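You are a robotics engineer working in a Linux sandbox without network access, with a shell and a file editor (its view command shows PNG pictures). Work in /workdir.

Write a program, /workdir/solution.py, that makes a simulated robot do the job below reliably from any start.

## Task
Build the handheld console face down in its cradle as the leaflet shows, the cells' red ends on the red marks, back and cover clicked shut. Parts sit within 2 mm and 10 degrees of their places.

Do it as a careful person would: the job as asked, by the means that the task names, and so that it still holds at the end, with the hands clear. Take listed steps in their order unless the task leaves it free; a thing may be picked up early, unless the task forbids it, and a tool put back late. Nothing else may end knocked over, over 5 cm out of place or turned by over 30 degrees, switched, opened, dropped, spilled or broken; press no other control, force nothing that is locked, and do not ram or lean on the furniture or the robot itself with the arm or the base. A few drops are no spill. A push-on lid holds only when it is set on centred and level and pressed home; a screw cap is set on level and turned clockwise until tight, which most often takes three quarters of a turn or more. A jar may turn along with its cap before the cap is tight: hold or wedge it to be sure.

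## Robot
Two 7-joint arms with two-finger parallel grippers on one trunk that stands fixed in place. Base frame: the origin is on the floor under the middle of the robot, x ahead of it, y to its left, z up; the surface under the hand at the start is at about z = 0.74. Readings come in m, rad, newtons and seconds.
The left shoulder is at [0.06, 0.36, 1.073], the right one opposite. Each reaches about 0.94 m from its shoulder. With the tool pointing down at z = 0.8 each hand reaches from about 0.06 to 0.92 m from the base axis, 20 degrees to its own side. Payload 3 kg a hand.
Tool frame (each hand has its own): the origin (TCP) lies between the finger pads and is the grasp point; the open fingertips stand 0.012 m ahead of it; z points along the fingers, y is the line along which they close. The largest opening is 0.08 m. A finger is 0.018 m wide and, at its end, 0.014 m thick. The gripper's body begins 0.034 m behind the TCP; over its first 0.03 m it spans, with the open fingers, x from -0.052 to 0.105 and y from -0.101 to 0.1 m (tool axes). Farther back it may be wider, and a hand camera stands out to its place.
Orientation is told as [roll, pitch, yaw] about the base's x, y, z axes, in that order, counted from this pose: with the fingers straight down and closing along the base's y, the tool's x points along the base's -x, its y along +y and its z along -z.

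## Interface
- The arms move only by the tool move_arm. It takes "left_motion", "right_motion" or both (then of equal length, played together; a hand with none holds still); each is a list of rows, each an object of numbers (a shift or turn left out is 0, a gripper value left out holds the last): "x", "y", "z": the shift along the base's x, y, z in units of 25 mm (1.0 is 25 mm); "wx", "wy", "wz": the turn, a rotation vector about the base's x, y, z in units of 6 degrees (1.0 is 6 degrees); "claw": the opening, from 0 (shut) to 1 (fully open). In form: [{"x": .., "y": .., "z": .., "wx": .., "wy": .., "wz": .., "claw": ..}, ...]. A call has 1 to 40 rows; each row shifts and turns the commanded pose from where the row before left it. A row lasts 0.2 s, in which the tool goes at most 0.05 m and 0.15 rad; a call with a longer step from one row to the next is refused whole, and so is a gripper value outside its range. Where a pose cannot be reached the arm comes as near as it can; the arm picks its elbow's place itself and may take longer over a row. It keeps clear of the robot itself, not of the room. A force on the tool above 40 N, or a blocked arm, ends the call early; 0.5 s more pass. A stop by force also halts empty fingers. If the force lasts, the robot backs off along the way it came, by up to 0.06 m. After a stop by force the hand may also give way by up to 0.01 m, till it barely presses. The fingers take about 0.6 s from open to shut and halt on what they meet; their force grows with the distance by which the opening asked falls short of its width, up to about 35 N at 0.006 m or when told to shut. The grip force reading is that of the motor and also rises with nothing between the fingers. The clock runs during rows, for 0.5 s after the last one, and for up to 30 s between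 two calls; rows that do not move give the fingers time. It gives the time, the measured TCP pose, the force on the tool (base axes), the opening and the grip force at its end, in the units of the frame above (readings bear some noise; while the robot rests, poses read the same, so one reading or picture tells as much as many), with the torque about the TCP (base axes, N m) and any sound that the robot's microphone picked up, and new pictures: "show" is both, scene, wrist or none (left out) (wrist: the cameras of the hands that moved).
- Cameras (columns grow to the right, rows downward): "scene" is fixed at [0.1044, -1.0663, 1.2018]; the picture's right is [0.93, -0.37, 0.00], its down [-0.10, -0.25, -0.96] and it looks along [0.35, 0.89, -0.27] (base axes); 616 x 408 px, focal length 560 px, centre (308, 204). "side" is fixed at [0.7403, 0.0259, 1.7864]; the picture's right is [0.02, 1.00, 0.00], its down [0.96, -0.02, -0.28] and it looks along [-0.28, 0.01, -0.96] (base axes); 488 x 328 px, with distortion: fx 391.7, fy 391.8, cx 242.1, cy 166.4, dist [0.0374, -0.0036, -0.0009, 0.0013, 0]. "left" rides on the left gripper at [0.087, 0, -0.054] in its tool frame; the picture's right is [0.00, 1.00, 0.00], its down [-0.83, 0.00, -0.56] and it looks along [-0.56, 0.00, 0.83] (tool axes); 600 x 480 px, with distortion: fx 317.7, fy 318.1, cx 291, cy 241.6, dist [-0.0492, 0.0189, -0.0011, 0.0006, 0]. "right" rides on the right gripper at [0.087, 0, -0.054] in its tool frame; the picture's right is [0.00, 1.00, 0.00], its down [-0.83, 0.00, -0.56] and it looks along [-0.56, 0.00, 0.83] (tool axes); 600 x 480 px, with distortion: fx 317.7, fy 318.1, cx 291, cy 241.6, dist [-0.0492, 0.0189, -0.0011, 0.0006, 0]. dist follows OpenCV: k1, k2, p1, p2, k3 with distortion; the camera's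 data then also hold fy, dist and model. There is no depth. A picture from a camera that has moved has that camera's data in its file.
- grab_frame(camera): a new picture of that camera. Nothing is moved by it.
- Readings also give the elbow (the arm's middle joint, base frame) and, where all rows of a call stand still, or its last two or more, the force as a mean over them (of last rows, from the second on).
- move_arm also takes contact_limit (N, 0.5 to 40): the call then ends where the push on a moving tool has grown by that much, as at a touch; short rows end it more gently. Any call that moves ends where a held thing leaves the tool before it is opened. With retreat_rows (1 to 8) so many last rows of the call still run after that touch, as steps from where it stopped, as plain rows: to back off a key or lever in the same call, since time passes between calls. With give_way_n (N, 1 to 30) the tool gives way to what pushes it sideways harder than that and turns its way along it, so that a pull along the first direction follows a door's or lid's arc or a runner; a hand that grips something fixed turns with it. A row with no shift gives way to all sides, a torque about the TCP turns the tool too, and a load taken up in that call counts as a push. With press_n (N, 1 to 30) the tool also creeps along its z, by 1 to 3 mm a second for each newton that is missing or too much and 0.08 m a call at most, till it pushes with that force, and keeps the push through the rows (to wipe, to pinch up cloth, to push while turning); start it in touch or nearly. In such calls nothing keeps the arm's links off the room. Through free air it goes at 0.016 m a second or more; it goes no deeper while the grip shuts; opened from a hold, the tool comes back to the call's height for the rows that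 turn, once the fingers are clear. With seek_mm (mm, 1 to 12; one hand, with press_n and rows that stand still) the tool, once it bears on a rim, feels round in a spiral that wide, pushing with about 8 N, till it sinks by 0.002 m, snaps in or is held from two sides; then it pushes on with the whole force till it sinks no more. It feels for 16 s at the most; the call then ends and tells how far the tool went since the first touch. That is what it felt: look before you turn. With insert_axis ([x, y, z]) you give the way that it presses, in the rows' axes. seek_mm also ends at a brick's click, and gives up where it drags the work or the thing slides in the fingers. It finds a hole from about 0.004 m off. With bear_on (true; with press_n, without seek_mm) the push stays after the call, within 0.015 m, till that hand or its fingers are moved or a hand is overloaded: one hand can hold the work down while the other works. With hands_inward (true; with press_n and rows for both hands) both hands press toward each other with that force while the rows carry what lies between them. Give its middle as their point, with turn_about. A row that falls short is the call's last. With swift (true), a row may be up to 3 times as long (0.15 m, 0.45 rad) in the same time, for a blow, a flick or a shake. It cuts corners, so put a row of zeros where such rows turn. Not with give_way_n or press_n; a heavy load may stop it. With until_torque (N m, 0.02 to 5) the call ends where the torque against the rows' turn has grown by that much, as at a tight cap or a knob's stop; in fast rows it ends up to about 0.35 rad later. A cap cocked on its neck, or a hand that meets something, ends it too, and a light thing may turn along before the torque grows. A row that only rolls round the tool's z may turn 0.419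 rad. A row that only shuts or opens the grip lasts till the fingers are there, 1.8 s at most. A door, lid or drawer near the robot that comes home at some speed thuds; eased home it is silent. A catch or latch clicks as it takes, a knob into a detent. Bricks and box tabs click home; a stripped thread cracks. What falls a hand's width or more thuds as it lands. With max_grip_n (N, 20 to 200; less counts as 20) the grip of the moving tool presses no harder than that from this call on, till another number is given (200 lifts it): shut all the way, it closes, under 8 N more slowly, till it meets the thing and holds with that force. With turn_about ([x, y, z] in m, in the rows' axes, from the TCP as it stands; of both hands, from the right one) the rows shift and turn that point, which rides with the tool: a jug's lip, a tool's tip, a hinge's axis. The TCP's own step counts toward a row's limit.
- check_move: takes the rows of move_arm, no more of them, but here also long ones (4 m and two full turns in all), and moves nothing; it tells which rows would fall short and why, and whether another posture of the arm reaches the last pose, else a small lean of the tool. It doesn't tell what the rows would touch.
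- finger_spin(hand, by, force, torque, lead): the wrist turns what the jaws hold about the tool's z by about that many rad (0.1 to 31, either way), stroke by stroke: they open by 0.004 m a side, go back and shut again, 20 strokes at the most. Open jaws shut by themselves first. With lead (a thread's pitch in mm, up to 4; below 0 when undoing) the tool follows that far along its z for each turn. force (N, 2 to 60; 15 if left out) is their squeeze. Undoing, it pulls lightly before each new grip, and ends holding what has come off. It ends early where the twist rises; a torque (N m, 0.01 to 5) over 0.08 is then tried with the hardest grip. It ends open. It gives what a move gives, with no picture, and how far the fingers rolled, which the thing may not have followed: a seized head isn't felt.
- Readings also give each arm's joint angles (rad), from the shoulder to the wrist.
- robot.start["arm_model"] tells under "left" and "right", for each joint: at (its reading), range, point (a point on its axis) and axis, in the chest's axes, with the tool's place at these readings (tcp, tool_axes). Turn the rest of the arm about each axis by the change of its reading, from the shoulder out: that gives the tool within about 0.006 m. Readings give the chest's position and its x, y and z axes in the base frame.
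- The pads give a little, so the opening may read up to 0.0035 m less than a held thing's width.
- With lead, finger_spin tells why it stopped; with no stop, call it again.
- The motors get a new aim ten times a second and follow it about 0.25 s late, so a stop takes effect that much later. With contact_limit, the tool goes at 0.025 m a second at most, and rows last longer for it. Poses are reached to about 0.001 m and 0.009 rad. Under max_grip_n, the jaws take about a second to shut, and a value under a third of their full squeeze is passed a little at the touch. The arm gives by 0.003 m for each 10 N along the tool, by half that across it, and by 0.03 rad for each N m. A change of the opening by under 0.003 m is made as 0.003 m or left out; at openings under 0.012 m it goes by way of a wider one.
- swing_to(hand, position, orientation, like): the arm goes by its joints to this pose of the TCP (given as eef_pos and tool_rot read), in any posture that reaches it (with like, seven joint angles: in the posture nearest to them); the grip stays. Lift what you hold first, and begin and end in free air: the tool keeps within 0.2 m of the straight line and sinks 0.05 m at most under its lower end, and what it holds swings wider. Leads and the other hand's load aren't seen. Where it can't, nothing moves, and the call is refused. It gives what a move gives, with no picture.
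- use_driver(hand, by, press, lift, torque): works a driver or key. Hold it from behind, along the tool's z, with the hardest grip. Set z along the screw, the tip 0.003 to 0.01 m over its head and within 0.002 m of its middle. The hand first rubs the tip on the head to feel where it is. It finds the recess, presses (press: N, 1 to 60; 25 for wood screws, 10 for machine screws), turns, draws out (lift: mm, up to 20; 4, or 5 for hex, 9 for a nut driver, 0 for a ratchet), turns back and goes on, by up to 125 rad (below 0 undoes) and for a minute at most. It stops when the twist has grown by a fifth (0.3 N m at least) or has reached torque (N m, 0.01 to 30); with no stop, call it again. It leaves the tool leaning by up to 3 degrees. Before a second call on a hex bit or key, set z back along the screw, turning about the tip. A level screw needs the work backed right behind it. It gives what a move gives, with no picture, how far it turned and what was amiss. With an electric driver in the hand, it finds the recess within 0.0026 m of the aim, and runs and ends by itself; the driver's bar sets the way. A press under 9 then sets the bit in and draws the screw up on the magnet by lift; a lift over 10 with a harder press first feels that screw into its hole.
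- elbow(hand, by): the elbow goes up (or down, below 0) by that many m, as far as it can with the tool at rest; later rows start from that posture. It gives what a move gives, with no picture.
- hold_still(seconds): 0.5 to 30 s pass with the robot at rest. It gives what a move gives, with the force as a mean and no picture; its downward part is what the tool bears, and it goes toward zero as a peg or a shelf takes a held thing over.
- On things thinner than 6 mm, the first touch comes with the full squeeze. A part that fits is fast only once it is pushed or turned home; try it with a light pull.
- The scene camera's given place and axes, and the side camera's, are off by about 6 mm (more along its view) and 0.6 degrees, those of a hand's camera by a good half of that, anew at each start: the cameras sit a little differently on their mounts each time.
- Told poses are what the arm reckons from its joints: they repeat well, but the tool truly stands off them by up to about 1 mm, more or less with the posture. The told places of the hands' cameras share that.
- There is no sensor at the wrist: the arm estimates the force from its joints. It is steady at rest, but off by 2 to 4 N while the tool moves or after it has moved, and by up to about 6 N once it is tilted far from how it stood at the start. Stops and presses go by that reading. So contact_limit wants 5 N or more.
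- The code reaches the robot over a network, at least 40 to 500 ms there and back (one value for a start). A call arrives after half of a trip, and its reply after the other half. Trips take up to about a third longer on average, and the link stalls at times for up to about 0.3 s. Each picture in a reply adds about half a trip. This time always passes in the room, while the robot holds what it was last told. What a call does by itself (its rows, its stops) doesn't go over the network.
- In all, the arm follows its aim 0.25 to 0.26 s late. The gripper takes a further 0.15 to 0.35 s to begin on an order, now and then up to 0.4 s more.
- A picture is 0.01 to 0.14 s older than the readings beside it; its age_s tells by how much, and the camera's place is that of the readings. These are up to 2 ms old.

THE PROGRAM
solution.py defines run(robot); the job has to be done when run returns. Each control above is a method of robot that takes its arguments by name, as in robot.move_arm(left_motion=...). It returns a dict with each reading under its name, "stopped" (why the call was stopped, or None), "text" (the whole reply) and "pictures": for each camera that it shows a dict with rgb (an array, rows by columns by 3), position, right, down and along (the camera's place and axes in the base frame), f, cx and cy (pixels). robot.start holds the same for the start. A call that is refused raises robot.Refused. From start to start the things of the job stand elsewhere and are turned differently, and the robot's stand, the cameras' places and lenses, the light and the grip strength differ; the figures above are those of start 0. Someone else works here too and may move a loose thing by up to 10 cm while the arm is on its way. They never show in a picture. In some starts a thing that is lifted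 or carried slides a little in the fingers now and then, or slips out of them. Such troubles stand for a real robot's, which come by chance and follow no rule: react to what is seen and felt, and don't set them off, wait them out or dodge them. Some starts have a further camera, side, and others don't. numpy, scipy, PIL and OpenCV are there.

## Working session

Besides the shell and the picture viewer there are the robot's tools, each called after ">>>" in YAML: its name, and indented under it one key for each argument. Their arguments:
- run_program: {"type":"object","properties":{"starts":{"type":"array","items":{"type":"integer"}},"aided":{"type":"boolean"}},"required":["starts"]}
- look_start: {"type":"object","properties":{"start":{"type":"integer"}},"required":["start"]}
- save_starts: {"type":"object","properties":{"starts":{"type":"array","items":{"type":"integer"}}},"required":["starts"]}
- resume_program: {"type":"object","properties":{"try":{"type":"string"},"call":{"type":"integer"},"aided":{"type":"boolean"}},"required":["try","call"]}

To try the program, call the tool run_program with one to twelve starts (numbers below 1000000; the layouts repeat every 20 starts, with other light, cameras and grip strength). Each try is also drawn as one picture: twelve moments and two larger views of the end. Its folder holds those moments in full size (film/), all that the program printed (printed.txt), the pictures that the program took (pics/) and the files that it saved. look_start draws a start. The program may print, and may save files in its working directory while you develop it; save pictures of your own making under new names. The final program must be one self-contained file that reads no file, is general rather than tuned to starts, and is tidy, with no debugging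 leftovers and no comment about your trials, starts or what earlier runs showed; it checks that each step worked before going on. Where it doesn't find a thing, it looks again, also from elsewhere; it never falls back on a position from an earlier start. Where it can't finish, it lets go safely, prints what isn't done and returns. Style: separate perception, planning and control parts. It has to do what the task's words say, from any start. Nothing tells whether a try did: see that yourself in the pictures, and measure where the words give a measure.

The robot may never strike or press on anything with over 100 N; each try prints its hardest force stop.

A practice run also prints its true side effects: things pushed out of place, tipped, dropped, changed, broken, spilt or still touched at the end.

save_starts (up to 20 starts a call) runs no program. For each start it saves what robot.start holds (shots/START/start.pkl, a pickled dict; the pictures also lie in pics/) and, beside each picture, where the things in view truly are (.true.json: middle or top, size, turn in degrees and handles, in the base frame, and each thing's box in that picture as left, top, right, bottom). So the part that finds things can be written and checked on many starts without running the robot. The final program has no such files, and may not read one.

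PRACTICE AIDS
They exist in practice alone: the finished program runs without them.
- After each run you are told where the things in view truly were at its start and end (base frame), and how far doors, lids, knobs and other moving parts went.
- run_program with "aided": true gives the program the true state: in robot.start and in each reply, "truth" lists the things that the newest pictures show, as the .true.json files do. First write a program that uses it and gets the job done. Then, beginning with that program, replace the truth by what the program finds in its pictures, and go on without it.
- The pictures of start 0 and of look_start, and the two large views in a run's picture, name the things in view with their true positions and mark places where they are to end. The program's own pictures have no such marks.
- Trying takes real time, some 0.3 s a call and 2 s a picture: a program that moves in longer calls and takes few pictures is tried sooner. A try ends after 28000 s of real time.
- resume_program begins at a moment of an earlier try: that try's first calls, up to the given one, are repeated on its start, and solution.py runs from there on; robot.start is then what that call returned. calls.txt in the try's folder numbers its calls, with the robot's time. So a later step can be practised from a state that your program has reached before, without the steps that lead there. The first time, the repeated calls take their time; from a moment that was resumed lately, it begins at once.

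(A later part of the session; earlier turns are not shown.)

```bash
cd /workdir; cat src/i_job.py src/dev_kit.py
```

```text
from h_scout import *

# ======================================================================
# Control: the job.
# ======================================================================

TABLE_HEIGHT = 740.0
GRIP_FORCE, TOUCH_FORCE, HARDEST_PRESS = 20, 7, 29


class Fitter:
    """Gets one part into its seat. `place` and `expected` tell where and how it should be lying."""

    def __init__(self, scout, part):
        self.scout, self.crew, self.bench, self.part = scout, scout.crew, scout.bench, part
        self.place = self.expected = None
        self.moves = self.presses = 0
        self.clicked, self.failed, self.tilts, self.dragged_to = False, [], [], []

    def step(self):
        """Looks where the part is and does the next thing that it needs; tells whether it needs no more."""
        pose = self.look()
        self.expect(pose)
        lodges = self.part.lodges
        if self.is_seated(pose):
            return True
        if self.is_over_seat(pose, 5, 10, 50) and self.moves and (self.presses < 2 or self.clicked):
            self.press(pose, home=lodges and self.is_over_seat(pose, 2, 1.2 * lodges + 1.6, 9))
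            return False
        transfer = self.plan(pose)
        if transfer:
            self.carry_out(pose, transfer)
        else:
            self.drag(pose)
        return False

    def expect(self, pose):
        self.place, self.expected = carry(pose, self.part.middle), pose

    def look(self):
        """The part's pose. If it was put into its seat, or fell near that, it is sought there first."""
        put_in = self.expected is not None and self.is_over_seat(self.expected, 3, 10, 15)
        fell_near = self.expected is None and self.moves and apart(self.place, carry(self.bench.shell, self.part.seat[:3, 3])) < 25
        pose = self.scout.look_at_seat(self.part, 0.3 if put_in else 0.43) if put_in or fell_near else None
        if pose is None:
            pose = self.scout.find(self.part, self.place, self.expected, self.moves > 0, bool(self.failed))
        return pose

    def is_over_seat(self, pose, across, height, angle):
        """Whether the part at this pose is within so much of its seat."""
        seat = self.bench.shell @ self.part.seat
        x, y, z = carry(pose, self.part.middle) - carry(seat, self.part.middle)
        return np.hypot(x, y) < across and -3 < z < height and self.part.angle_between(seat, pose) < angle

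    def is_seated(self, pose):
        """A click tells better than a picture that a part is right down; so does a press on one that seemed proud."""
        if self.part.lodges:
            return self.clicked and self.is_over_seat(pose, 2, 1.4 if self.presses < 2 else 3, 9)
        return self.is_over_seat(pose, 1.8, 1.4 if self.presses else 0.9, 8)

    def plan(self, pose):
        """The best transfer that the arm can follow, or None."""
        bench, part = self.bench, self.part
        leeway, lean = 1.5 + 2 * max(0, self.moves - 1), 30 if self.moves and part.shape.radius > 30 else 5

        def places():
            return free_places(bench, SHOULDER, self.place, part.shape.radius)

        rounds = [(bench.boxes, 2.5 + min(2, len(self.failed)), False), (bench.boxes, 1.0, False),
                  (bench.boxes, 0.8, True), ([], 1.0, False), ([], 0.3, True)]
        for boxes, margin, rescue in rounds[2 * (len(self.failed) % 3 == 2):]:
            planner = Planner(bench, part, pose, self.crew.arm.side, boxes, margin, self.failed, self.tilts)
            transfers = planner.rescues(places()[0]) if rescue else planner.transfers(places, leeway, lean)
            for transfer in (t for t in islice(transfers, 20) if not is_obstructed(bench, part, t)):
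                arm = self.crew.use(transfer.side)
                take, put = pose @ transfer.grasp, bench.shell @ transfer.goal @ transfer.grasp
                over = [shifted(hand, 40 * EZ) for hand in (take, put)]
                if arm.can_follow([over[0], take, *over, shifted(put, transfer.drop * EZ)]):
                    log('  plan', 'SEAT' if transfer.seats else 'rescue' if rescue else 'restage', arm.side, 'w', round(transfer.hold.width, 1), 'open', round(transfer.opening, 1), 'lean %.0f>%.0f' % (tilt_of(take @ DOWN), tilt_of(put @ DOWN)), 'yaw %.0f>%.0f' % (yaw_of(take @ DOWN), yaw_of(put @ DOWN)), 'drop %.1f' % transfer.drop, 'tcp', transfer.grasp[:3, 3].round(1), 'noboxes' * (boxes is not self.bench.boxes), 'tight' * (margin < 2))  #dev
                    return transfer
                log('  cannot follow', arm.side)  #dev
        return None

    def carry_out(self, pose, transfer):
        part, lying = self.part, self.part.shape.placed(pose)
        if transfer.seats:
            views = self.scout.close_pair(shifted(self.bench.shell @ transfer.goal @ transfer.grasp, transfer.drop * EZ), lying)
            keep('shell', part=part.name, views=views)  #dev
            if not self.bench.follow_shell(views, lying) and not self.bench.on_console(self.place):
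                raise Setback('the console is not seen in its cradle')
        else:
            self.scout.look_down(carry(self.bench.shell @ transfer.goal, part.middle), 160 + part.shape.radius, lying)
            if is_obstructed(self.bench, part, transfer):
                raise Setback('the place is taken')
        self.crew.use(transfer.side)
        self.failed.append(pose @ transfer.grasp)
        pose, held = self.take(pose, transfer)
        self.failed = []
        try:
            held, first_seen = self.lift(transfer.hold, held)
            self.put(transfer, held, first_seen)
        except Setback:
            self.put_back(pose, transfer.hold, held)
            raise

    def take(self, pose, transfer):
        """Closes the fingers on the part; gives the pose in which it lay and its pose in the hand."""
        arm, part, hold = self.crew.arm, self.part, transfer.hold
        views = self.scout.close_pair(pose @ transfer.grasp, part.shape.placed(pose))
        before = pose  #dev
        pose, support = pose_beside(views, part, pose, self.bench.blockers(self.place, part.shape.radius))
        log('   refined', tw(before, pose), '%.2f' % support); keep('pair', part=part.name, views=views, pose=pose, before=before)  #dev
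        if support < 0.22:
            self.expected = None
            raise Setback('the part is not where it was')
        hand = pose @ transfer.grasp
        arm.move(shifted(hand, (arm.aim[2, 3] - hand[2, 3]) * EZ), opening=transfer.opening, rest=4)
        if not arm.move(hand, step=2, contact_limit=TOUCH_FORCE):
            raise Setback('the fingers met something on their way down')
        arm.settle(hand, np.zeros(3), (0.9, 0.35))
        held = shifted(inverse(transfer.grasp), carry(inverse(arm.pose), hand[:3, 3]) * (1, 0, 1))
        arm.grip(hold.closing, max_grip_n=GRIP_FORCE)
        log('   gripped %.1f of %.1f' % (arm.opening, hold.width), arm.reply[arm.side + '_gripper_force'])  #dev
        if not -4.5 < arm.opening - hold.width < 1.5:
            arm.let_go(max(transfer.opening, arm.opening + 4))
            raise Setback('the fingers did not close on the part')
        self.scout.emptied.append(self.place)
        self.moves, self.presses, self.clicked = self.moves + 1, 0, False
        return pose, held

    def route_with(self, held, end):
        return self.crew.route(self.crew.arm.aim, end, self.crew.arm.opening, carry(held, self.part.skin[::3]))

    def carry_along(self, hold, route, step):
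        if not self.crew.arm.move(*route, step=step, look=True) or self.crew.arm.has_lost(hold.width):
            raise Setback('the part did not get where it should')

    def lift(self, hold, held):
        """Lifts the part; gives its pose in the hand, and how that looks to the check for sliding."""
        arm = self.crew.arm
        self.carry_along(hold, [shifted(arm.aim, 18 * EZ)], 6)
        view = arm.view()
        seen, support = as_gripped(view, self.part, hold, held)
        log('   lifted', tw(held, seen), '%.2f' % support, '%.1f' % arm.opening); keep('lifted', part=self.part.name, views=[view], pose=view.hand @ seen, held=held)  #dev
        return seen, as_carried(view, self.part, hold, seen)[0]

    def check_hold(self, hold, held, first_seen):
        view = self.crew.arm.view()
        seen, support = as_carried(view, self.part, hold, held)
        log('   hover', tw(first_seen, seen), '%.2f' % support, '%.1f' % self.crew.arm.opening); keep('hover', part=self.part.name, views=[view], pose=view.hand @ seen, held=held)  #dev
        if shift_of(self.part, first_seen, seen) > 0.87 or shift_of(self.part, held, seen) > 1.4:
            raise Setback('the part has slid in the fingers')

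    def put(self, transfer, held, first_seen):
        """Brings the held part to its goal and lets go of it."""
        arm, part, hold, goal = self.crew.arm, self.part, transfer.hold, self.bench.shell @ transfer.goal
        site, hand, lodges = Site(self.bench.fixed(), goal[:3, 3]), goal @ inverse(held), transfer.seats * part.lodges
        drop = max(lodges, 1.5 * bool(lodges) - release_room(site, hand, hold))
        entry = max(drop, 0.3 - site.fine.room(carry(goal, part.skin)))
        self.carry_along(hold, self.route_with(held, shifted(hand, (entry + 5) * EZ)), 25)
        if transfer.seats:
            self.check_hold(hold, held, first_seen)
            arm.settle(shifted(hand, entry * EZ), held[:3, 3], (0.25, 0.4))
            self.check_hold(hold, held, first_seen)
        if entry > drop + 0.5 or not transfer.seats:
            arm.move(shifted(hand, drop * EZ), step=1.5, contact_limit=TOUCH_FORCE)
        log('   down', tw(hand, arm.pose), arm.force, 'entry %.1f drop %.1f' % (entry, drop))  #dev
        if transfer.seats and arm.pose[2, 3] > hand[2, 3] + drop + 2:
            raise Setback('the part did not go in')
        self.expect(goal)
        self.tilts.append(tilt_of(self.part.upright(goal)))
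        arm.let_go(released(hold))

    def put_back(self, pose, hold, held):
        """Sets the part down where it lay, or on the board if that was in the console; or notes where it fell."""
        arm, part = self.crew.arm, self.part
        if not arm.has_lost(hold.width):
            if self.bench.on_console(pose[:3, 3]):
                pose = set_on(part, pose, free_places(self.bench, [arm.side], self.place, part.shape.radius)[0])
            hand = pose @ inverse(held)
            if not arm.move(*self.route_with(held, shifted(hand, 14 * EZ)), step=25) and not arm.has_lost(hold.width):
                arm.move(*self.route_with(held, shifted(hand, 14 * EZ)), step=25)
        if arm.has_lost(hold.width):
            x, y, _ = place = carry(arm.pose @ held, part.middle)
            self.place, self.expected = np.array([x, y, self.bench.ground(place) + part.middle[2]]), None
        else:
            arm.move(shifted(arm.aim, (hand[2, 3] - arm.aim[2, 3]) * EZ), step=1.5, contact_limit=TOUCH_FORCE)
            self.expect(arm.pose @ held)
            arm.let_go(released(hold))

    def touch(self, pose, hand, depth):
        """Lowers shut fingertips on the part, at most so far under the hand's pose; gives the force read in free air."""
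        arm, top = self.crew.arm, carry(pose, self.part.shape.hull)[:, 2].max()
        self.crew.go(shifted(hand, (top + 16 + TIP - hand[2, 3]) * EZ), self.part.shape.placed(pose))
        arm.grip(0)
        arm.rise(-10, step=3)
        free = arm.force[2]
        arm.move(shifted(hand, -depth * EZ), step=1.5, contact_limit=TOUCH_FORCE)
        log('   touched', tw(hand, arm.pose)[:3], arm.force)  #dev
        return free

    def draw_along(self, shift):
        """Moves the touched part by the friction of the fingertips."""
        arm = self.crew.arm
        if arm.reply['stopped']:
            arm.bear_down(1.3)
        log('   drawing', shift, arm.force)  #dev
        arm.move(shifted(arm.aim, shift), step=2, contact_limit=2 * TOUCH_FORCE)
        log('   drawn', arm.force)  #dev

    def drag(self, pose):
        """Draws a part that the fingers cannot get round towards more room."""
        shifts = [shift for shift in open_ways(self.bench, self.part, pose)
                  if all(apart(self.place + shift, place) > 6 for place in self.dragged_to)]
        self.failed = []
        for side, hand, shift in islice(draggings(self.bench, self.part, pose, shifts), 10):
            if self.crew.use(side).can_follow([shifted(hand, 40 * EZ), hand, shifted(hand, shift)]):
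                log('  plan DRAG', side, shift, 'lean %.0f' % tilt_of(hand @ DOWN))  #dev
                self.dragged_to.append(self.place + shift)
                self.touch(pose, hand, 2)
                self.draw_along(shift)
                self.crew.arm.rise(30)
                self.expect(shifted(pose, shift))
                self.moves, self.presses = self.moves + 1, 0
                return
        raise Setback('the fingers cannot get at the part')

    def press(self, pose, home):
        """Touches the part down, drawing it over its seat if it stays up. To get it home, pushes till it clicks."""
        part, seat = self.part, self.bench.shell @ self.part.seat
        side, hand, room = pressing(self.bench, part, self.crew.sides())
        arm = self.crew.use(side)
        self.presses += 1
        clicks, push = arm.clicks, 0.0
        free = self.touch(pose, hand, min(room, 1.5))
        if home or arm.clicks > clicks:
            for _ in range(9):
                push = arm.bear_down(min(2.5, 0.3 * (HARDEST_PRESS - push))) - free
                log('   pressed %.1f' % push, tw(hand, arm.pose)[:3], arm.force)  #dev
                if push > (12 if self.clicked or arm.clicks > clicks else HARDEST_PRESS - 3):
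                    break
        elif arm.pose[2, 3] > hand[2, 3] + 1.2:
            self.draw_along((carry(seat, part.crown * EZ) - carry(pose, part.crown * EZ)) * (1, 1, 0))
        self.clicked |= arm.clicks > clicks
        arm.rise(30)
        self.expect(seat)


def run(robot):
    crew, parts = Crew(robot, TABLE_HEIGHT), kit()
    scout, seated = Scout(crew), crew.bench.seated
    try:
        DEV['bench'] = crew.bench  #dev
        crew.persist(scout.get_bearings, 3, 'find the bench')
        for part in parts:
            log(part.name.upper()); save_state(scout, len(seated))  #dev
            crew.persist(Fitter(scout, part).step, 24, f'seat the {part.name}')
            seated.append(part)
        print('The console is built.')
    except DeadEnd as dead_end:
        print(f'Stopped: {dead_end}. Not fitted: {", ".join(part.name for part in parts[len(seated):])}.')
    crew.stand_clear()
from i_job import *
import pickle
np.set_printoptions(precision=2,suppress=True,linewidth=170)
def tw(a,b): return (twist_between(a,b)*[1,1,1,57.3,57.3,57.3]).round(2)
def said(r): return [l for l in r['text'].split('\n') if not any(l.startswith(p) for p in('left','right','chest','t:'))]
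def rep(arm,tag,origin=np.zeros(3)):
    print(tag,'t',arm.reply['t'],(arm.pose[:3,3]-origin).round(2),'F',arm.force.round(1),'w %.2f'%arm.opening,arm.reply[arm.side+'_gripper_force'],arm.reply['stopped'] or '',said(arm.reply) or '')
def truth(robot,name): return [t for t in robot.start['truth'] if t['name']==name]
def draw(view,items,P=None,half=None,size=400,gamma=0.65,blockers=()):
    if P is None: k=size/600; M=np.array([[k,0,0],[0,k,0.]]); sh=(size,int(size*.8))
    else:
        P=np.array(P,float); uv=view.project(P); d=(P-view.eye)@view.pose[:3,2]; k=size/(2*half*view.focal[0]/d); M=np.array([[k,0,size/2-k*uv[0]],[0,k,size/2-k*uv[1]]]); sh=(size,size)
    im=cv2.warpAffine(view.rgb[:,:,::-1].copy(),M,sh,flags=cv2.INTER_CUBIC); im=np.clip(255*(im/230.)**gamma,0,255).astype(np.uint8)
    for shape,pose in items:
        p,t=view.edges_of(shape,pose,blockers); q=view.project(carry(pose,p))@M[:,:2].T+M[:,2]
        for u in q: cv2.circle(im,tuple(int(round(a*8)) for a in u),5,(255,0,255),-1,cv2.LINE_AA,3)
    return im
def label(im,text):
    cv2.putText(im,str(text),(3,14),0,0.45,(255,255,255),3); cv2.putText(im,str(text),(3,14),0,0.45,(0,0,200),1); return im
def grid(ims,cols,name):
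    h=max(i.shape[0] for i in ims); w=max(i.shape[1] for i in ims)
    M=np.zeros(((len(ims)+cols-1)//cols*h,cols*w,3),np.uint8)
    for k,i in enumerate(ims): M[k//cols*h:k//cols*h+i.shape[0],k%cols*w:k%cols*w+i.shape[1]]=i
    cv2.imwrite(name if '.' in name else '/workdir/view/'+name+'.png',M)
def pack(v): return dict(rgb=v.rgb,hand=v.hand,opening=v.opening,f=v.focal[0],fy=v.focal[1],cx=v.centre[0],cy=v.centre[1],dist=v.distortion)
def unpack(d,mount=LENS,mat=None): return View(d,d['hand'],d['opening'],mount,mat)

TINT=dict(mat=(200,170,140),table=(90,130,0),grey=(128,128,128),teal=(255,255,0),blue=(255,0,0),purple=(200,0,160),red=(0,0,255),yellow=(0,220,240),tan=(110,160,200),orange=(0,120,255),green=(0,255,0),black=(0,0,0),white=(255,255,255))
def tinted(v):
    import copy; w=copy.copy(v); w.rgb=np.array([TINT[c][::-1] for c in COLOURS],np.uint8)[v.labels]; return w


DEV=dict(log=[],keep=[],calls=0,truth=[],t=0,start=None)
def log(*a):
    s='%6.1f '%DEV['t']+' '.join(str(x.round(2) if isinstance(x,np.ndarray) else x) for x in a); DEV['log'].append(s)
    open('log.txt','a').write(s+'\n')
def heard(arm,reply):
    DEV['t']=reply['t']; DEV['arm']=arm
    if 'truth' in reply: DEV['truth']=reply['truth']
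    extra=[l for l in said(reply) if l.strip() and not l.startswith(('truth','pictures','stops so far'))] if 'text' in reply and reply is not arm.robot.start else []
    open('joints.txt','a').write('%.1f %s %s %s\n'%(reply['t'],arm.side,' '.join(map(str,arm.joints)),' '.join('%.0f'%x for x in (*arm.pose[:3,3],swing(arm.side,arm.pose),tilt_of(arm.pose@DOWN)))))
    if extra: log('     >>',' | '.join(extra)[:260])
def keep(tag,views=(),**k):
    open('keep.pkl','ab').write(pickle.dumps(dict(k,tag=tag,t=DEV['t'],views=[dict(pack(v),rgb=cv2.imencode('.png',v.rgb)[1],mount=inverse(v.hand)@v.pose,mat=v.mat_colour) for v in views],truth=DEV['truth'],bench=DEV.get('bench') and (DEV['bench'].shell,[p.name for p in DEV['bench'].seated],[(b.pose,b.half) for b in DEV['bench'].boxes],DEV['bench'].cradle))))
TRUE_NAME=dict(blue='round key',red='round key',cross='cross key',left='shoulder key',right='shoulder key',start='start key strip',loudspeaker='loudspeaker',screen='screen module',teal='rubber pad',purple='rubber pad',circuit='circuit board',back='back shell',near='penlight cell',far='penlight cell',cover='cell cover')
def off_truth(part,pose):
    c=carry(pose,part.middle); T=[t for t in DEV['truth'] if t['name']==TRUE_NAME[part.name.split()[0]]]
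    if not T: return ''
    t=min(T,key=lambda t:np.linalg.norm(1000*np.array(t['centre'])-c))
    return 'TRUE %s tilt %s'%((1000*np.array(t['centre'])-c).round(1),t.get('tilt'))
def dump(): import resource; log('peak MB',resource.getrusage(resource.RUSAGE_SELF).ru_maxrss//1024)
```

```bash
cd /workdir; cat src/f_plan.py
```

```text
from e_find import *

# ======================================================================
# Planning: reach, room, routes, viewpoints and grasps.
# ======================================================================

SHOULDER = dict(left=np.array([60.0, 360, 1073]), right=np.array([60.0, -360, 1073]))
MIDDLE_SWING = dict(left=-45.0, right=45.0)
NO_LOAD = np.empty((0, 3))


def bearing(side, hand):
    """The yaw at which the wrist would be in the middle of its range."""
    x, y, _ = hand[:3, 3] - SHOULDER[side]
    return np.degrees(np.arctan2(y, x)) + MIDDLE_SWING[side]


def swing(side, hand):
    """How far the wrist is turned from the middle of its range."""
    return wrap(yaw_of(hand @ DOWN) - bearing(side, hand))


def wrist_of(hand):
    return carry(hand, (0, 0, -207))


def slack(side, hand):
    """The length of arm that is left over with the hand at this pose."""
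    wrist = wrist_of(hand) - SHOULDER[side]
    along = wrist @ hand[:3, 2]
    return 708 - np.hypot(np.linalg.norm(wrist - along * hand[:3, 2]) - 88, along)


def in_reach(side, hand):
    return slack(side, hand) > 0 and abs(swing(side, hand)) < 150


def poses_between(side, start, end, step=40.0):
    """Poses on the straight way from start to end, turning the way round that the wrist allows."""
    yaws = [bearing(side, pose) + swing(side, pose) for pose in (start, end)]
    leans = [twist_between(np.eye(4), pose @ DOWN @ turn(EZ, -yaw)) for pose, yaw in zip((start, end), yaws)]
    change = leans[1] - leans[0]
    count = int(max(np.linalg.norm(change[:3]) / step,
                    (abs(yaws[1] - yaws[0]) + np.degrees(np.linalg.norm(change[3:]))) / (0.2 * step))) + 1
    return [nudged(np.eye(4), leans[0] + t * change) @ turn(EZ, yaws[0] + t * (yaws[1] - yaws[0])) @ DOWN
            for t in np.arange(1, count + 1) / count]


class Relief:
    """The height of whatever stands highest at each place of a square, with the solids grown by a margin."""

    def __init__(self, solids, middle, half, cell, margin, headroom):
        self.corner, self.cell = np.array(middle[:2]) - half, cell
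        self.heights = np.zeros((int(2 * half / cell) + 1,) * 2)
        for solid in solids:
            extent = abs(solid.pose[:2, :3]) @ (solid.half + margin)
            low, high = (np.clip(self.index(solid.pose[:2, 3] + s * extent) + (s > 0), 0, len(self.heights)) for s in SIDES)
            if (high > low).all():
                places = np.stack(np.mgrid[low[0]:high[0], low[1]:high[1], 0:1], -1)[:, :, 0] * cell + (*self.corner, 0)
                enter, leave = solid.pierce(places, EZ, margin)
                patch = self.heights[low[0]:high[0], low[1]:high[1]]
                np.maximum(patch, np.where(enter < leave, leave - margin + headroom, 0), out=patch)

    def index(self, places):
        return np.rint((places - self.corner) / self.cell).astype(int)

    def room(self, points):
        """By how much the points could sink together before one meets something."""
        i, j = np.clip(self.index(points[:, :2]), 0, len(self.heights) - 1).T
        return (points[:, 2] - self.heights[i, j]).min()


@lru_cache(maxsize=None)
def hand_skin(inner, outer):
    """Points on the fingertips, and on the rest of the hand."""
    return (np.concatenate([s.skin(2) for s in fingertips(inner, outer)]),
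            np.concatenate([s.skin(7) for s in shanks(outer)] + [s.skin(14) for s in PALM[:-2]]
                           + [s.skin(40) for s in PALM[-2:]]))


class Site:
    """The things on the bench, coarse all over and fine round one place, for trying the hand in."""

    def __init__(self, solids, middle=(0, 0), margin=1.0):
        self.solids, self.middle, self.margin = solids, middle, margin
        self.coarse = Relief(solids, (600, 0), 750, 3, 8, 2.5)

    @cached_property
    def fine(self):
        return Relief(self.solids, self.middle, 100, 0.5, self.margin, 0.6)

    def room(self, hand, inner, outer):
        """By how much the hand could sink while its fingers go from one opening to the other."""
        tips, rest = hand_skin(inner, outer)
        return min(self.fine.room(carry(hand, tips)), self.coarse.room(carry(hand, rest)))

    def headroom(self, hand, opening=FULL_OPENING, load=NO_LOAD):
        """By how much the travelling hand, with the points of its load, clears everything."""
        tips, rest = hand_skin(opening, opening)
        return self.coarse.room(carry(hand, np.concatenate([tips[::5], rest, load])))

    def route(self, side, start, end, opening=FULL_OPENING, load=NO_LOAD):
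        """Poses that lead from start to end: up as little as need be, across, and down."""
        detours = [[], [hand_pose((min(start[0, 3], end[0, 3]) - 120, (start[1, 3] + end[1, 3]) / 2, 0))]]
        low, high = sorted((start[2, 3], end[2, 3]))
        for rise, detour in sorted(product(range(0, 300, 10), detours), key=lambda o: o[0] + 60 * len(o[1])):
            heights = [max(pose[2, 3], low + rise) for pose in (start, end)]
            heights[1:1] = [max(heights)] * len(detour)
            stops = [shifted(pose, (z - pose[2, 3]) * EZ) for pose, z in zip([start, *detour, end], heights)]
            way = (pose for a, b in zip(stops, stops[1:]) for pose in [a] + poses_between(side, a, b, 20))
            if all(self.headroom(pose, opening, load) > 6 for pose in way):
                break
        return stops + [end]

    def in_sight(self, target, eye):
        return not any(s.hides(target, eye) for s in self.solids if s.distance(target) > 8)


def looking(target, distance, yaw, pitch):
    """The hand's pose that has the target in the middle of its camera's picture."""
    hand = hand_pose((0, 0, 0), yaw, pitch)
    return shifted(hand, target - carry(hand @ LENS, (0, 0, distance)))


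def viewpoints(side, site, hand, target, distance, count, spread=0.0):
    """Hand poses that show the target: first from above, then from sides as unlike as little turning allows."""
    options, chosen = [], []
    for yaw, pitch in product(range(0, 360, 20), (34, 22, 8, -8, -22)):
        for farther in (0, 25, 60):
            pose = looking(target, distance + farther, yaw, pitch)
            if in_reach(side, pose) and site.headroom(pose) > 5 and site.in_sight(target, carry(pose, LENS[:3, 3])):
                cramp = max(0, 350 - np.linalg.norm((wrist_of(pose) - SHOULDER[side])[:2]))
                options.append((pose, 0.4 * farther + 30 * (pitch < -10) + 0.2 * cramp))
                break

    def axis(pose):
        return (pose @ LENS)[:3, 2]

    def unlike(pose):
        return min(np.degrees(np.arccos(min(1.0, axis(pose) @ axis(c)))) + spread * gap_between(pose, c)[1] for c in chosen)

    def worth(pose, fault):
        effort = abs(swing(side, pose) - swing(side, (chosen or [hand])[-1]))
        if not chosen:
            return -np.degrees(np.arccos(min(1.0, -axis(pose)[2]))) - 0.08 * effort - fault
        return unlike(pose) - 0.12 * effort - fault

    while options and len(chosen) < count:
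        chosen.append(max(options, key=lambda option: worth(*option))[0])
        options = [(pose, fault) for pose, fault in options if unlike(pose) > 11]
    return chosen


Transfer = namedtuple('Transfer', 'seats side hold grasp opening goal drop')
SEATING_PITCHES = (0, -5, 5, -10, 10, -15, 15, -22, 22, -30, 30)


def released(hold):
    """The opening that lets go of a part."""
    return max(hold.width + 3.6, 13.0)


def release_room(site, hand, hold):
    """By how much the hand could sink while it lets go; the fingers may overshoot their opening."""
    return site.room(hand, hold.width, released(hold) + 4) - 0.5


def grasp_at(hold, angle, pitch, spot, slide=0.0):
    """The hand's pose in the part's axes, at the least bite on a spot of the faces, which slides across the pad."""
    back = np.array([np.sin(np.radians(pitch)), np.cos(np.radians(pitch))]) + 1e-9
    border = min((hold.half * np.sign(back) - spot) / back)
    return (hold.base @ turn(EZ, angle) @ hand_pose((spot[0], 0, spot[1]), 0, pitch)
            @ frame((slide, 0, hold.bite - border - TIP)))


def set_on(part, pose, place):
    """The pose shifted so that the part stands just over the place."""
    return shifted(pose, place - np.r_[carry(pose, part.middle)[:2], carry(pose, part.skin)[:, 2].min() - 0.4])


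def strain(side, hand):
    """A cost that grows as the arm nears the end of its reach or its wrist's range."""
    return max(0, 30 - slack(side, hand)) / 30 + max(0, abs(swing(side, hand)) - 120) / 30


class Planner:
    """Plans how a part gets from where it lies into its seat, or to a better place to be taken from.

    It keeps the fingers a margin from the fixed things and the boxes. It shuns the hand's poses that have failed,
    and the tilts at which the part has been set down before.
    """

    def __init__(self, bench, part, pose, side, boxes, margin, failed, tilts):
        self.bench, self.part, self.pose, self.side, self.failed, self.tilts = bench, part, pose, side, failed, tilts
        self.solids = bench.fixed() + boxes
        self.around = Site(self.solids, pose[:3, 3], margin)
        self.with_part = Site(part.shape.placed(pose), pose[:3, 3])
        self.seat = bench.shell @ part.seat

    @cached_property
    def seat_grasps(self):
        """(cost, side, hold, grasp, room) of the grasps with which the part can be let go over its seat."""
        site, found = Site(self.bench.fixed(), self.seat[:3, 3]), []
        for hold in (hold for hold in self.part.holds[:2] if hold.from_above):
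            for angle, pitch, slide in product(hold.angles, SEATING_PITCHES, hold.slides):
                grasp = grasp_at(hold, angle, pitch, (slide, 0))
                sides = [side for side in SHOULDER if in_reach(side, self.seat @ grasp)]
                if sides:
                    room = release_room(site, self.seat @ grasp, hold)
                    cost = max(0, -room) + 0.22 * abs(pitch) + 0.03 * abs(slide) - 0.2 * np.clip(room, 0, hold.extra)
                    found += [(cost + strain(side, self.seat @ grasp), side, hold, grasp, room) for side in sides]
        return sorted(found, key=lambda f: f[0])

    def take(self, pose, hold, grasp, spare):
        """The grasp, made deeper by up to the spare length, and the opening to approach with; or None."""
        def room(deeper, opening):
            hand = pose @ grasp @ frame(deeper * EZ)
            skin = carry(inverse(hand) @ pose, self.part.skin)
            if any(tip.distance(skin).min() < 0.4 for tip in fingertips(hold.width + 2, opening)):
                return -np.inf
            return min(self.around.room(hand, hold.width, opening), self.with_part.room(hand, opening, opening))

        if any(np.less(gap_between(pose @ grasp, hand), (5, 14)).all() for hand in self.failed):
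            return None
        for opening in (min(FULL_OPENING, hold.width + 9), hold.width + 4):
            if room(0, opening) >= -hold.graze:
                deeper = np.clip(min(spare, room(0, opening)), 0, hold.extra)
                return grasp @ frame(deeper * EZ * (room(deeper, opening) > -0.01)), opening
        return None

    def transfers(self, places, leeway, lean):
        """The ways to go on with the part, the best first. If it leans by more than so much, it is set upright first."""
        if tilt_of(self.pose) < lean:
            yield from islice(self.seatings(leeway), 6)
        for place in places():
            yield from islice(self.restagings(place), 3)
        if tilt_of(self.pose) < 30:
            yield from islice(self.seatings(15), 12)

    def seatings(self, leeway):
        """Transfers straight into the seat that cost at most the leeway more than the best grasp, the best first."""
        options = []
        for cost, side, hold, grasp, room in self.seat_grasps:
            if cost < self.seat_grasps[0][0] + leeway and len(options) < 1500:
                for way in self.part.ways:
                    hand = self.pose @ way @ grasp
                    if hand[2, 2] < -0.8 and in_reach(side, hand):
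                        effort = 0.003 * abs(swing(side, hand) - swing(side, self.seat @ grasp)) + 0.3 * (side != self.side)
                        options.append((cost + effort + strain(side, hand) + 0.03 * tilt_of(hand @ DOWN), side, hold, grasp, room, way))
        for _, side, hold, grasp, room, way in sorted(options, key=lambda o: o[0]):
            taken = self.take(self.pose @ way, hold, grasp, room)
            if taken:
                yield Transfer(True, side, hold, way @ taken[0], taken[1], self.part.seat @ inverse(way), max(0, -room))

    def restagings(self, place):
        """Transfers that set the part down at the place as nearly upright as can be, the best first."""
        site, options, hull = Site(self.solids, place), [], self.part.shape.hull
        puts = np.arange(-54, 61, 6)
        ups = np.array([hand_pose((0, 0, 0), 0, put)[2, :3] for put in puts])
        tips, rest = hand_skin(0, 0)
        depths = np.maximum((-tips @ ups.T).max(0) - 2, (-rest @ ups.T).max(0) + 2.5)
        for hold, (angle, pitch) in ((h, way) for h in self.part.holds for way in product(h.angles, range(-180, 180, 6))):
            axes = hold.base @ hand_pose((0, 0, 0), angle, pitch)
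            lean, roll = tilt_of(self.pose @ axes @ DOWN), abs(self.pose[2] @ axes[:, 1])
            if lean < 56 and roll < 0.6:
                up = ups @ axes[:3, :3].T
                lies = np.degrees(np.arccos(np.clip((up @ self.part.ways[:, :3, 2].T).max(1), -1, 1)))
                floor = (up @ hull.T).min(1)
                costs = 0.1 * lies + 5 * (up @ self.part.middle - floor) / self.part.shape.radius + 0.02 * (lean + abs(puts)) + 4 * roll
                costs += 3 * (lies > 3) * sum(abs(lies - tilt) < 9 for tilt in self.tilts)
                for spot, slide in product(hold.spots, (0, -3, 3, -6, 6)):
                    grasp = grasp_at(hold, angle, pitch, spot, slide)
                    extra = 0.06 * abs(slide) + 1.7 * abs(spot).sum() / self.part.shape.radius
                    clear = [k for k in np.argsort(costs) if up[k] @ grasp[:3, 3] - floor[k] > depths[k]]
                    options += [(costs[k] + extra, puts[k], hold, grasp) for k in clear[:3]]
        for _, put, hold, grasp in sorted(options, key=lambda o: o[0]):
            sides = [side for side in sorted(SHOULDER, key=lambda s: s != self.side) if in_reach(side, self.pose @ grasp)]
            if sides and self.take(self.pose, hold, grasp, 0):
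                for side in sorted(sides, key=lambda s: strain(s, self.pose @ grasp)):
                    transfer = self.set_down(site, side, hold, grasp, put, place)
                    if transfer:
                        yield transfer

    def rescues(self, place):
        """Transfers that take the part by whatever the fingers can reach of it, and set it down as it is at the place."""
        options, middle = [], carry(self.pose, self.part.middle)
        for hold in self.part.nips:
            for angle, pitch in product(hold.angles, range(-180, 180, 12)):
                axes = self.pose @ hold.base @ hand_pose((0, 0, 0), angle, pitch)
                lean, roll = tilt_of(axes @ DOWN), abs(axes[2, 1])
                for spot, slide in product(hold.spots, (0, -4, 4, -7, 7)) if lean < 46 and roll < 0.6 else ():
                    grasp = grasp_at(hold, angle, pitch, spot, slide)
                    lever = np.linalg.norm((carry(self.pose @ hold.base @ turn(EZ, angle), (spot[0], 0, spot[1])) - middle)[:2])
                    options.append((0.02 * lean + 2 * roll + 0.1 * abs(slide) + 0.05 * lever + 2 / (1 + hold.width), hold, grasp))
        goal = set_on(self.part, self.pose, place)
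        for _, hold, grasp in sorted(options, key=lambda o: o[0]):
            sides = [side for side in SHOULDER if in_reach(side, self.pose @ grasp) and in_reach(side, goal @ grasp)]
            taken = sides and self.take(self.pose, hold, grasp, hold.extra)
            if taken:
                side = min(sides, key=lambda s: strain(s, self.pose @ grasp) + 0.3 * (s != self.side))
                yield Transfer(False, side, hold, *taken, inverse(self.bench.shell) @ goal, 0)

    def set_down(self, site, side, hold, grasp, pitch, place):
        """The transfer that ends with the hand at this pitch and the part on the place, turned as for its seat; or None."""
        def goal_at(yaw):
            return set_on(self.part, hand_pose((0, 0, 0), yaw, pitch) @ inverse(grasp), place)

        def awkwardness(goal):
            turned = min(abs(wrap(yaw_of(goal @ way) - yaw_of(self.seat))) for way in self.part.ways[:4])
            return strain(side, goal @ grasp) + 0.003 * (turned + abs(swing(side, goal @ grasp) - swing(side, self.pose @ grasp)))

        for goal in sorted((g for g in map(goal_at, range(0, 360, 15)) if in_reach(side, g @ grasp)), key=awkwardness):
            room = site.room(goal @ grasp, hold.width, released(hold))
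            if room > -1.0 - hold.graze and site.fine.room(carry(goal, self.part.skin)) > -1:
                deeper, opening = self.take(self.pose, hold, grasp, room)
                return Transfer(False, side, hold, deeper, opening, inverse(self.bench.shell) @ goal, max(0, -room))
        return None


def is_obstructed(bench, part, transfer):
    """Whether a loose thing is in the way of the part or the hand where the transfer ends."""
    goal, hold = bench.shell @ transfer.goal, transfer.hold
    site = Site(bench.boxes, goal[:3, 3])
    return not transfer.seats and min(site.fine.room(carry(goal, part.skin)),
                                      site.room(goal @ transfer.grasp, hold.width, released(hold))) < -1


def pressing(bench, part, sides):
    """The side and pose of a shut hand on the middle of the seated part that has room to sink, and that room."""
    seat = bench.shell @ part.seat
    site, top = Site(bench.fixed(), seat[:3, 3], 1.5), carry(seat, (part.crown + TIP) * EZ)
    hands = [hand_pose(top, yaw_of(seat) + yaw) for yaw in range(0, 360, 180 if part.lodges else 15)]

    def cost(side, hand, room):
        return strain(side, hand) + 0.002 * abs(swing(side, hand)) + 0.3 * (side != sides[0]) - min(2, room)

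    return min(((side, hand, site.room(hand, 0, 0)) for side in sides for hand in hands), key=lambda option: cost(*option))


def open_ways(bench, part, pose):
    """Level shifts of the part that nothing blocks, those first that leave most room round it."""
    points, cell = carry(pose, part.skin), 0.5
    ground = Relief(bench.fixed() + bench.boxes, pose[:3, 3], part.shape.radius + 70, cell, 0, 0)
    gaps = cell * cv2.distanceTransform(np.uint8(ground.heights < points[:, 2].max() - 4), cv2.DIST_L2, 5)
    least, options = min(0, ground.room(points)) - 1.5, []
    for direction in turns(16)[:, :3, 0]:
        for length in range(4, 33, 2):
            moved = points + length * direction
            options.append((np.minimum(gaps[tuple(ground.index(moved[:, :2]).T)], 25).mean() - 0.05 * length, length * direction))
            if ground.room(moved) < least:
                break
    return [shift for _, shift in sorted(options, key=lambda option: -option[0])]


def draggings(bench, part, pose, shifts):
    """(side, pose, shift) for a shut hand on the top of the part that has room for one of the shifts."""
    points = carry(pose, part.skin)
    top = points[points[:, 2] > points[:, 2].max() - 0.5].mean(0)
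    site, options = Site(bench.fixed() + bench.boxes, top), []
    touches = [(0, 0), (0, -6), (0, 6), (25, -FINGER_HALF), (-25, FINGER_HALF)]
    for side, yaw, (pitch, x), y in product(SHOULDER, range(0, 360, 15), touches, (0, -6, 6, -11, 11)):
        hand = hand_pose(top, yaw, pitch) @ frame((-x, -y, -TIP))
        if in_reach(side, hand) and site.room(hand, 0, 0) > 1:
            options.append((strain(side, hand) + 0.002 * abs(swing(side, hand)) + 0.1 * (abs(x) + abs(y)), side, hand))
    for shift, (_, side, hand) in product(shifts, sorted(options, key=lambda option: option[0])):
        way = [shifted(hand, share * shift) for share in (1, 0.66, 0.33)]
        if all(in_reach(side, stop) and site.room(stop, 0, 0) > 1 for stop in way):
            yield side, hand, shift


def free_places(bench, sides, near, radius=0.0):
    """Places on the board that the arms reach well, those with room to spare for this radius and near a point first."""
    solids = bench.boxes + bench.console_screens() + bench.placed([LEAFLET])
    places = carry(bench.cradle, [(x, y, BOARD) for x in range(-150, 80, 10) for y in range(-300, 301, 10)])
    room = np.min([solid.distance(places + 3 * EZ) for solid in solids], 0)
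    far = np.max([np.linalg.norm((places - SHOULDER[side])[:, :2], axis=1) for side in sides], 0)
    way = sum(np.linalg.norm(places - point, axis=1) for point in (bench.cradle[:3, 3], near))
    worth = np.minimum(room, max(70, radius + 15)) - np.maximum(far - 700, 0) - 0.02 * way
    chosen = []
    for place in places[np.argsort(-worth)[:400]]:
        if all(np.linalg.norm(place - other) > 45 for other in chosen):
            chosen.append(place)
    return chosen[:4]
```

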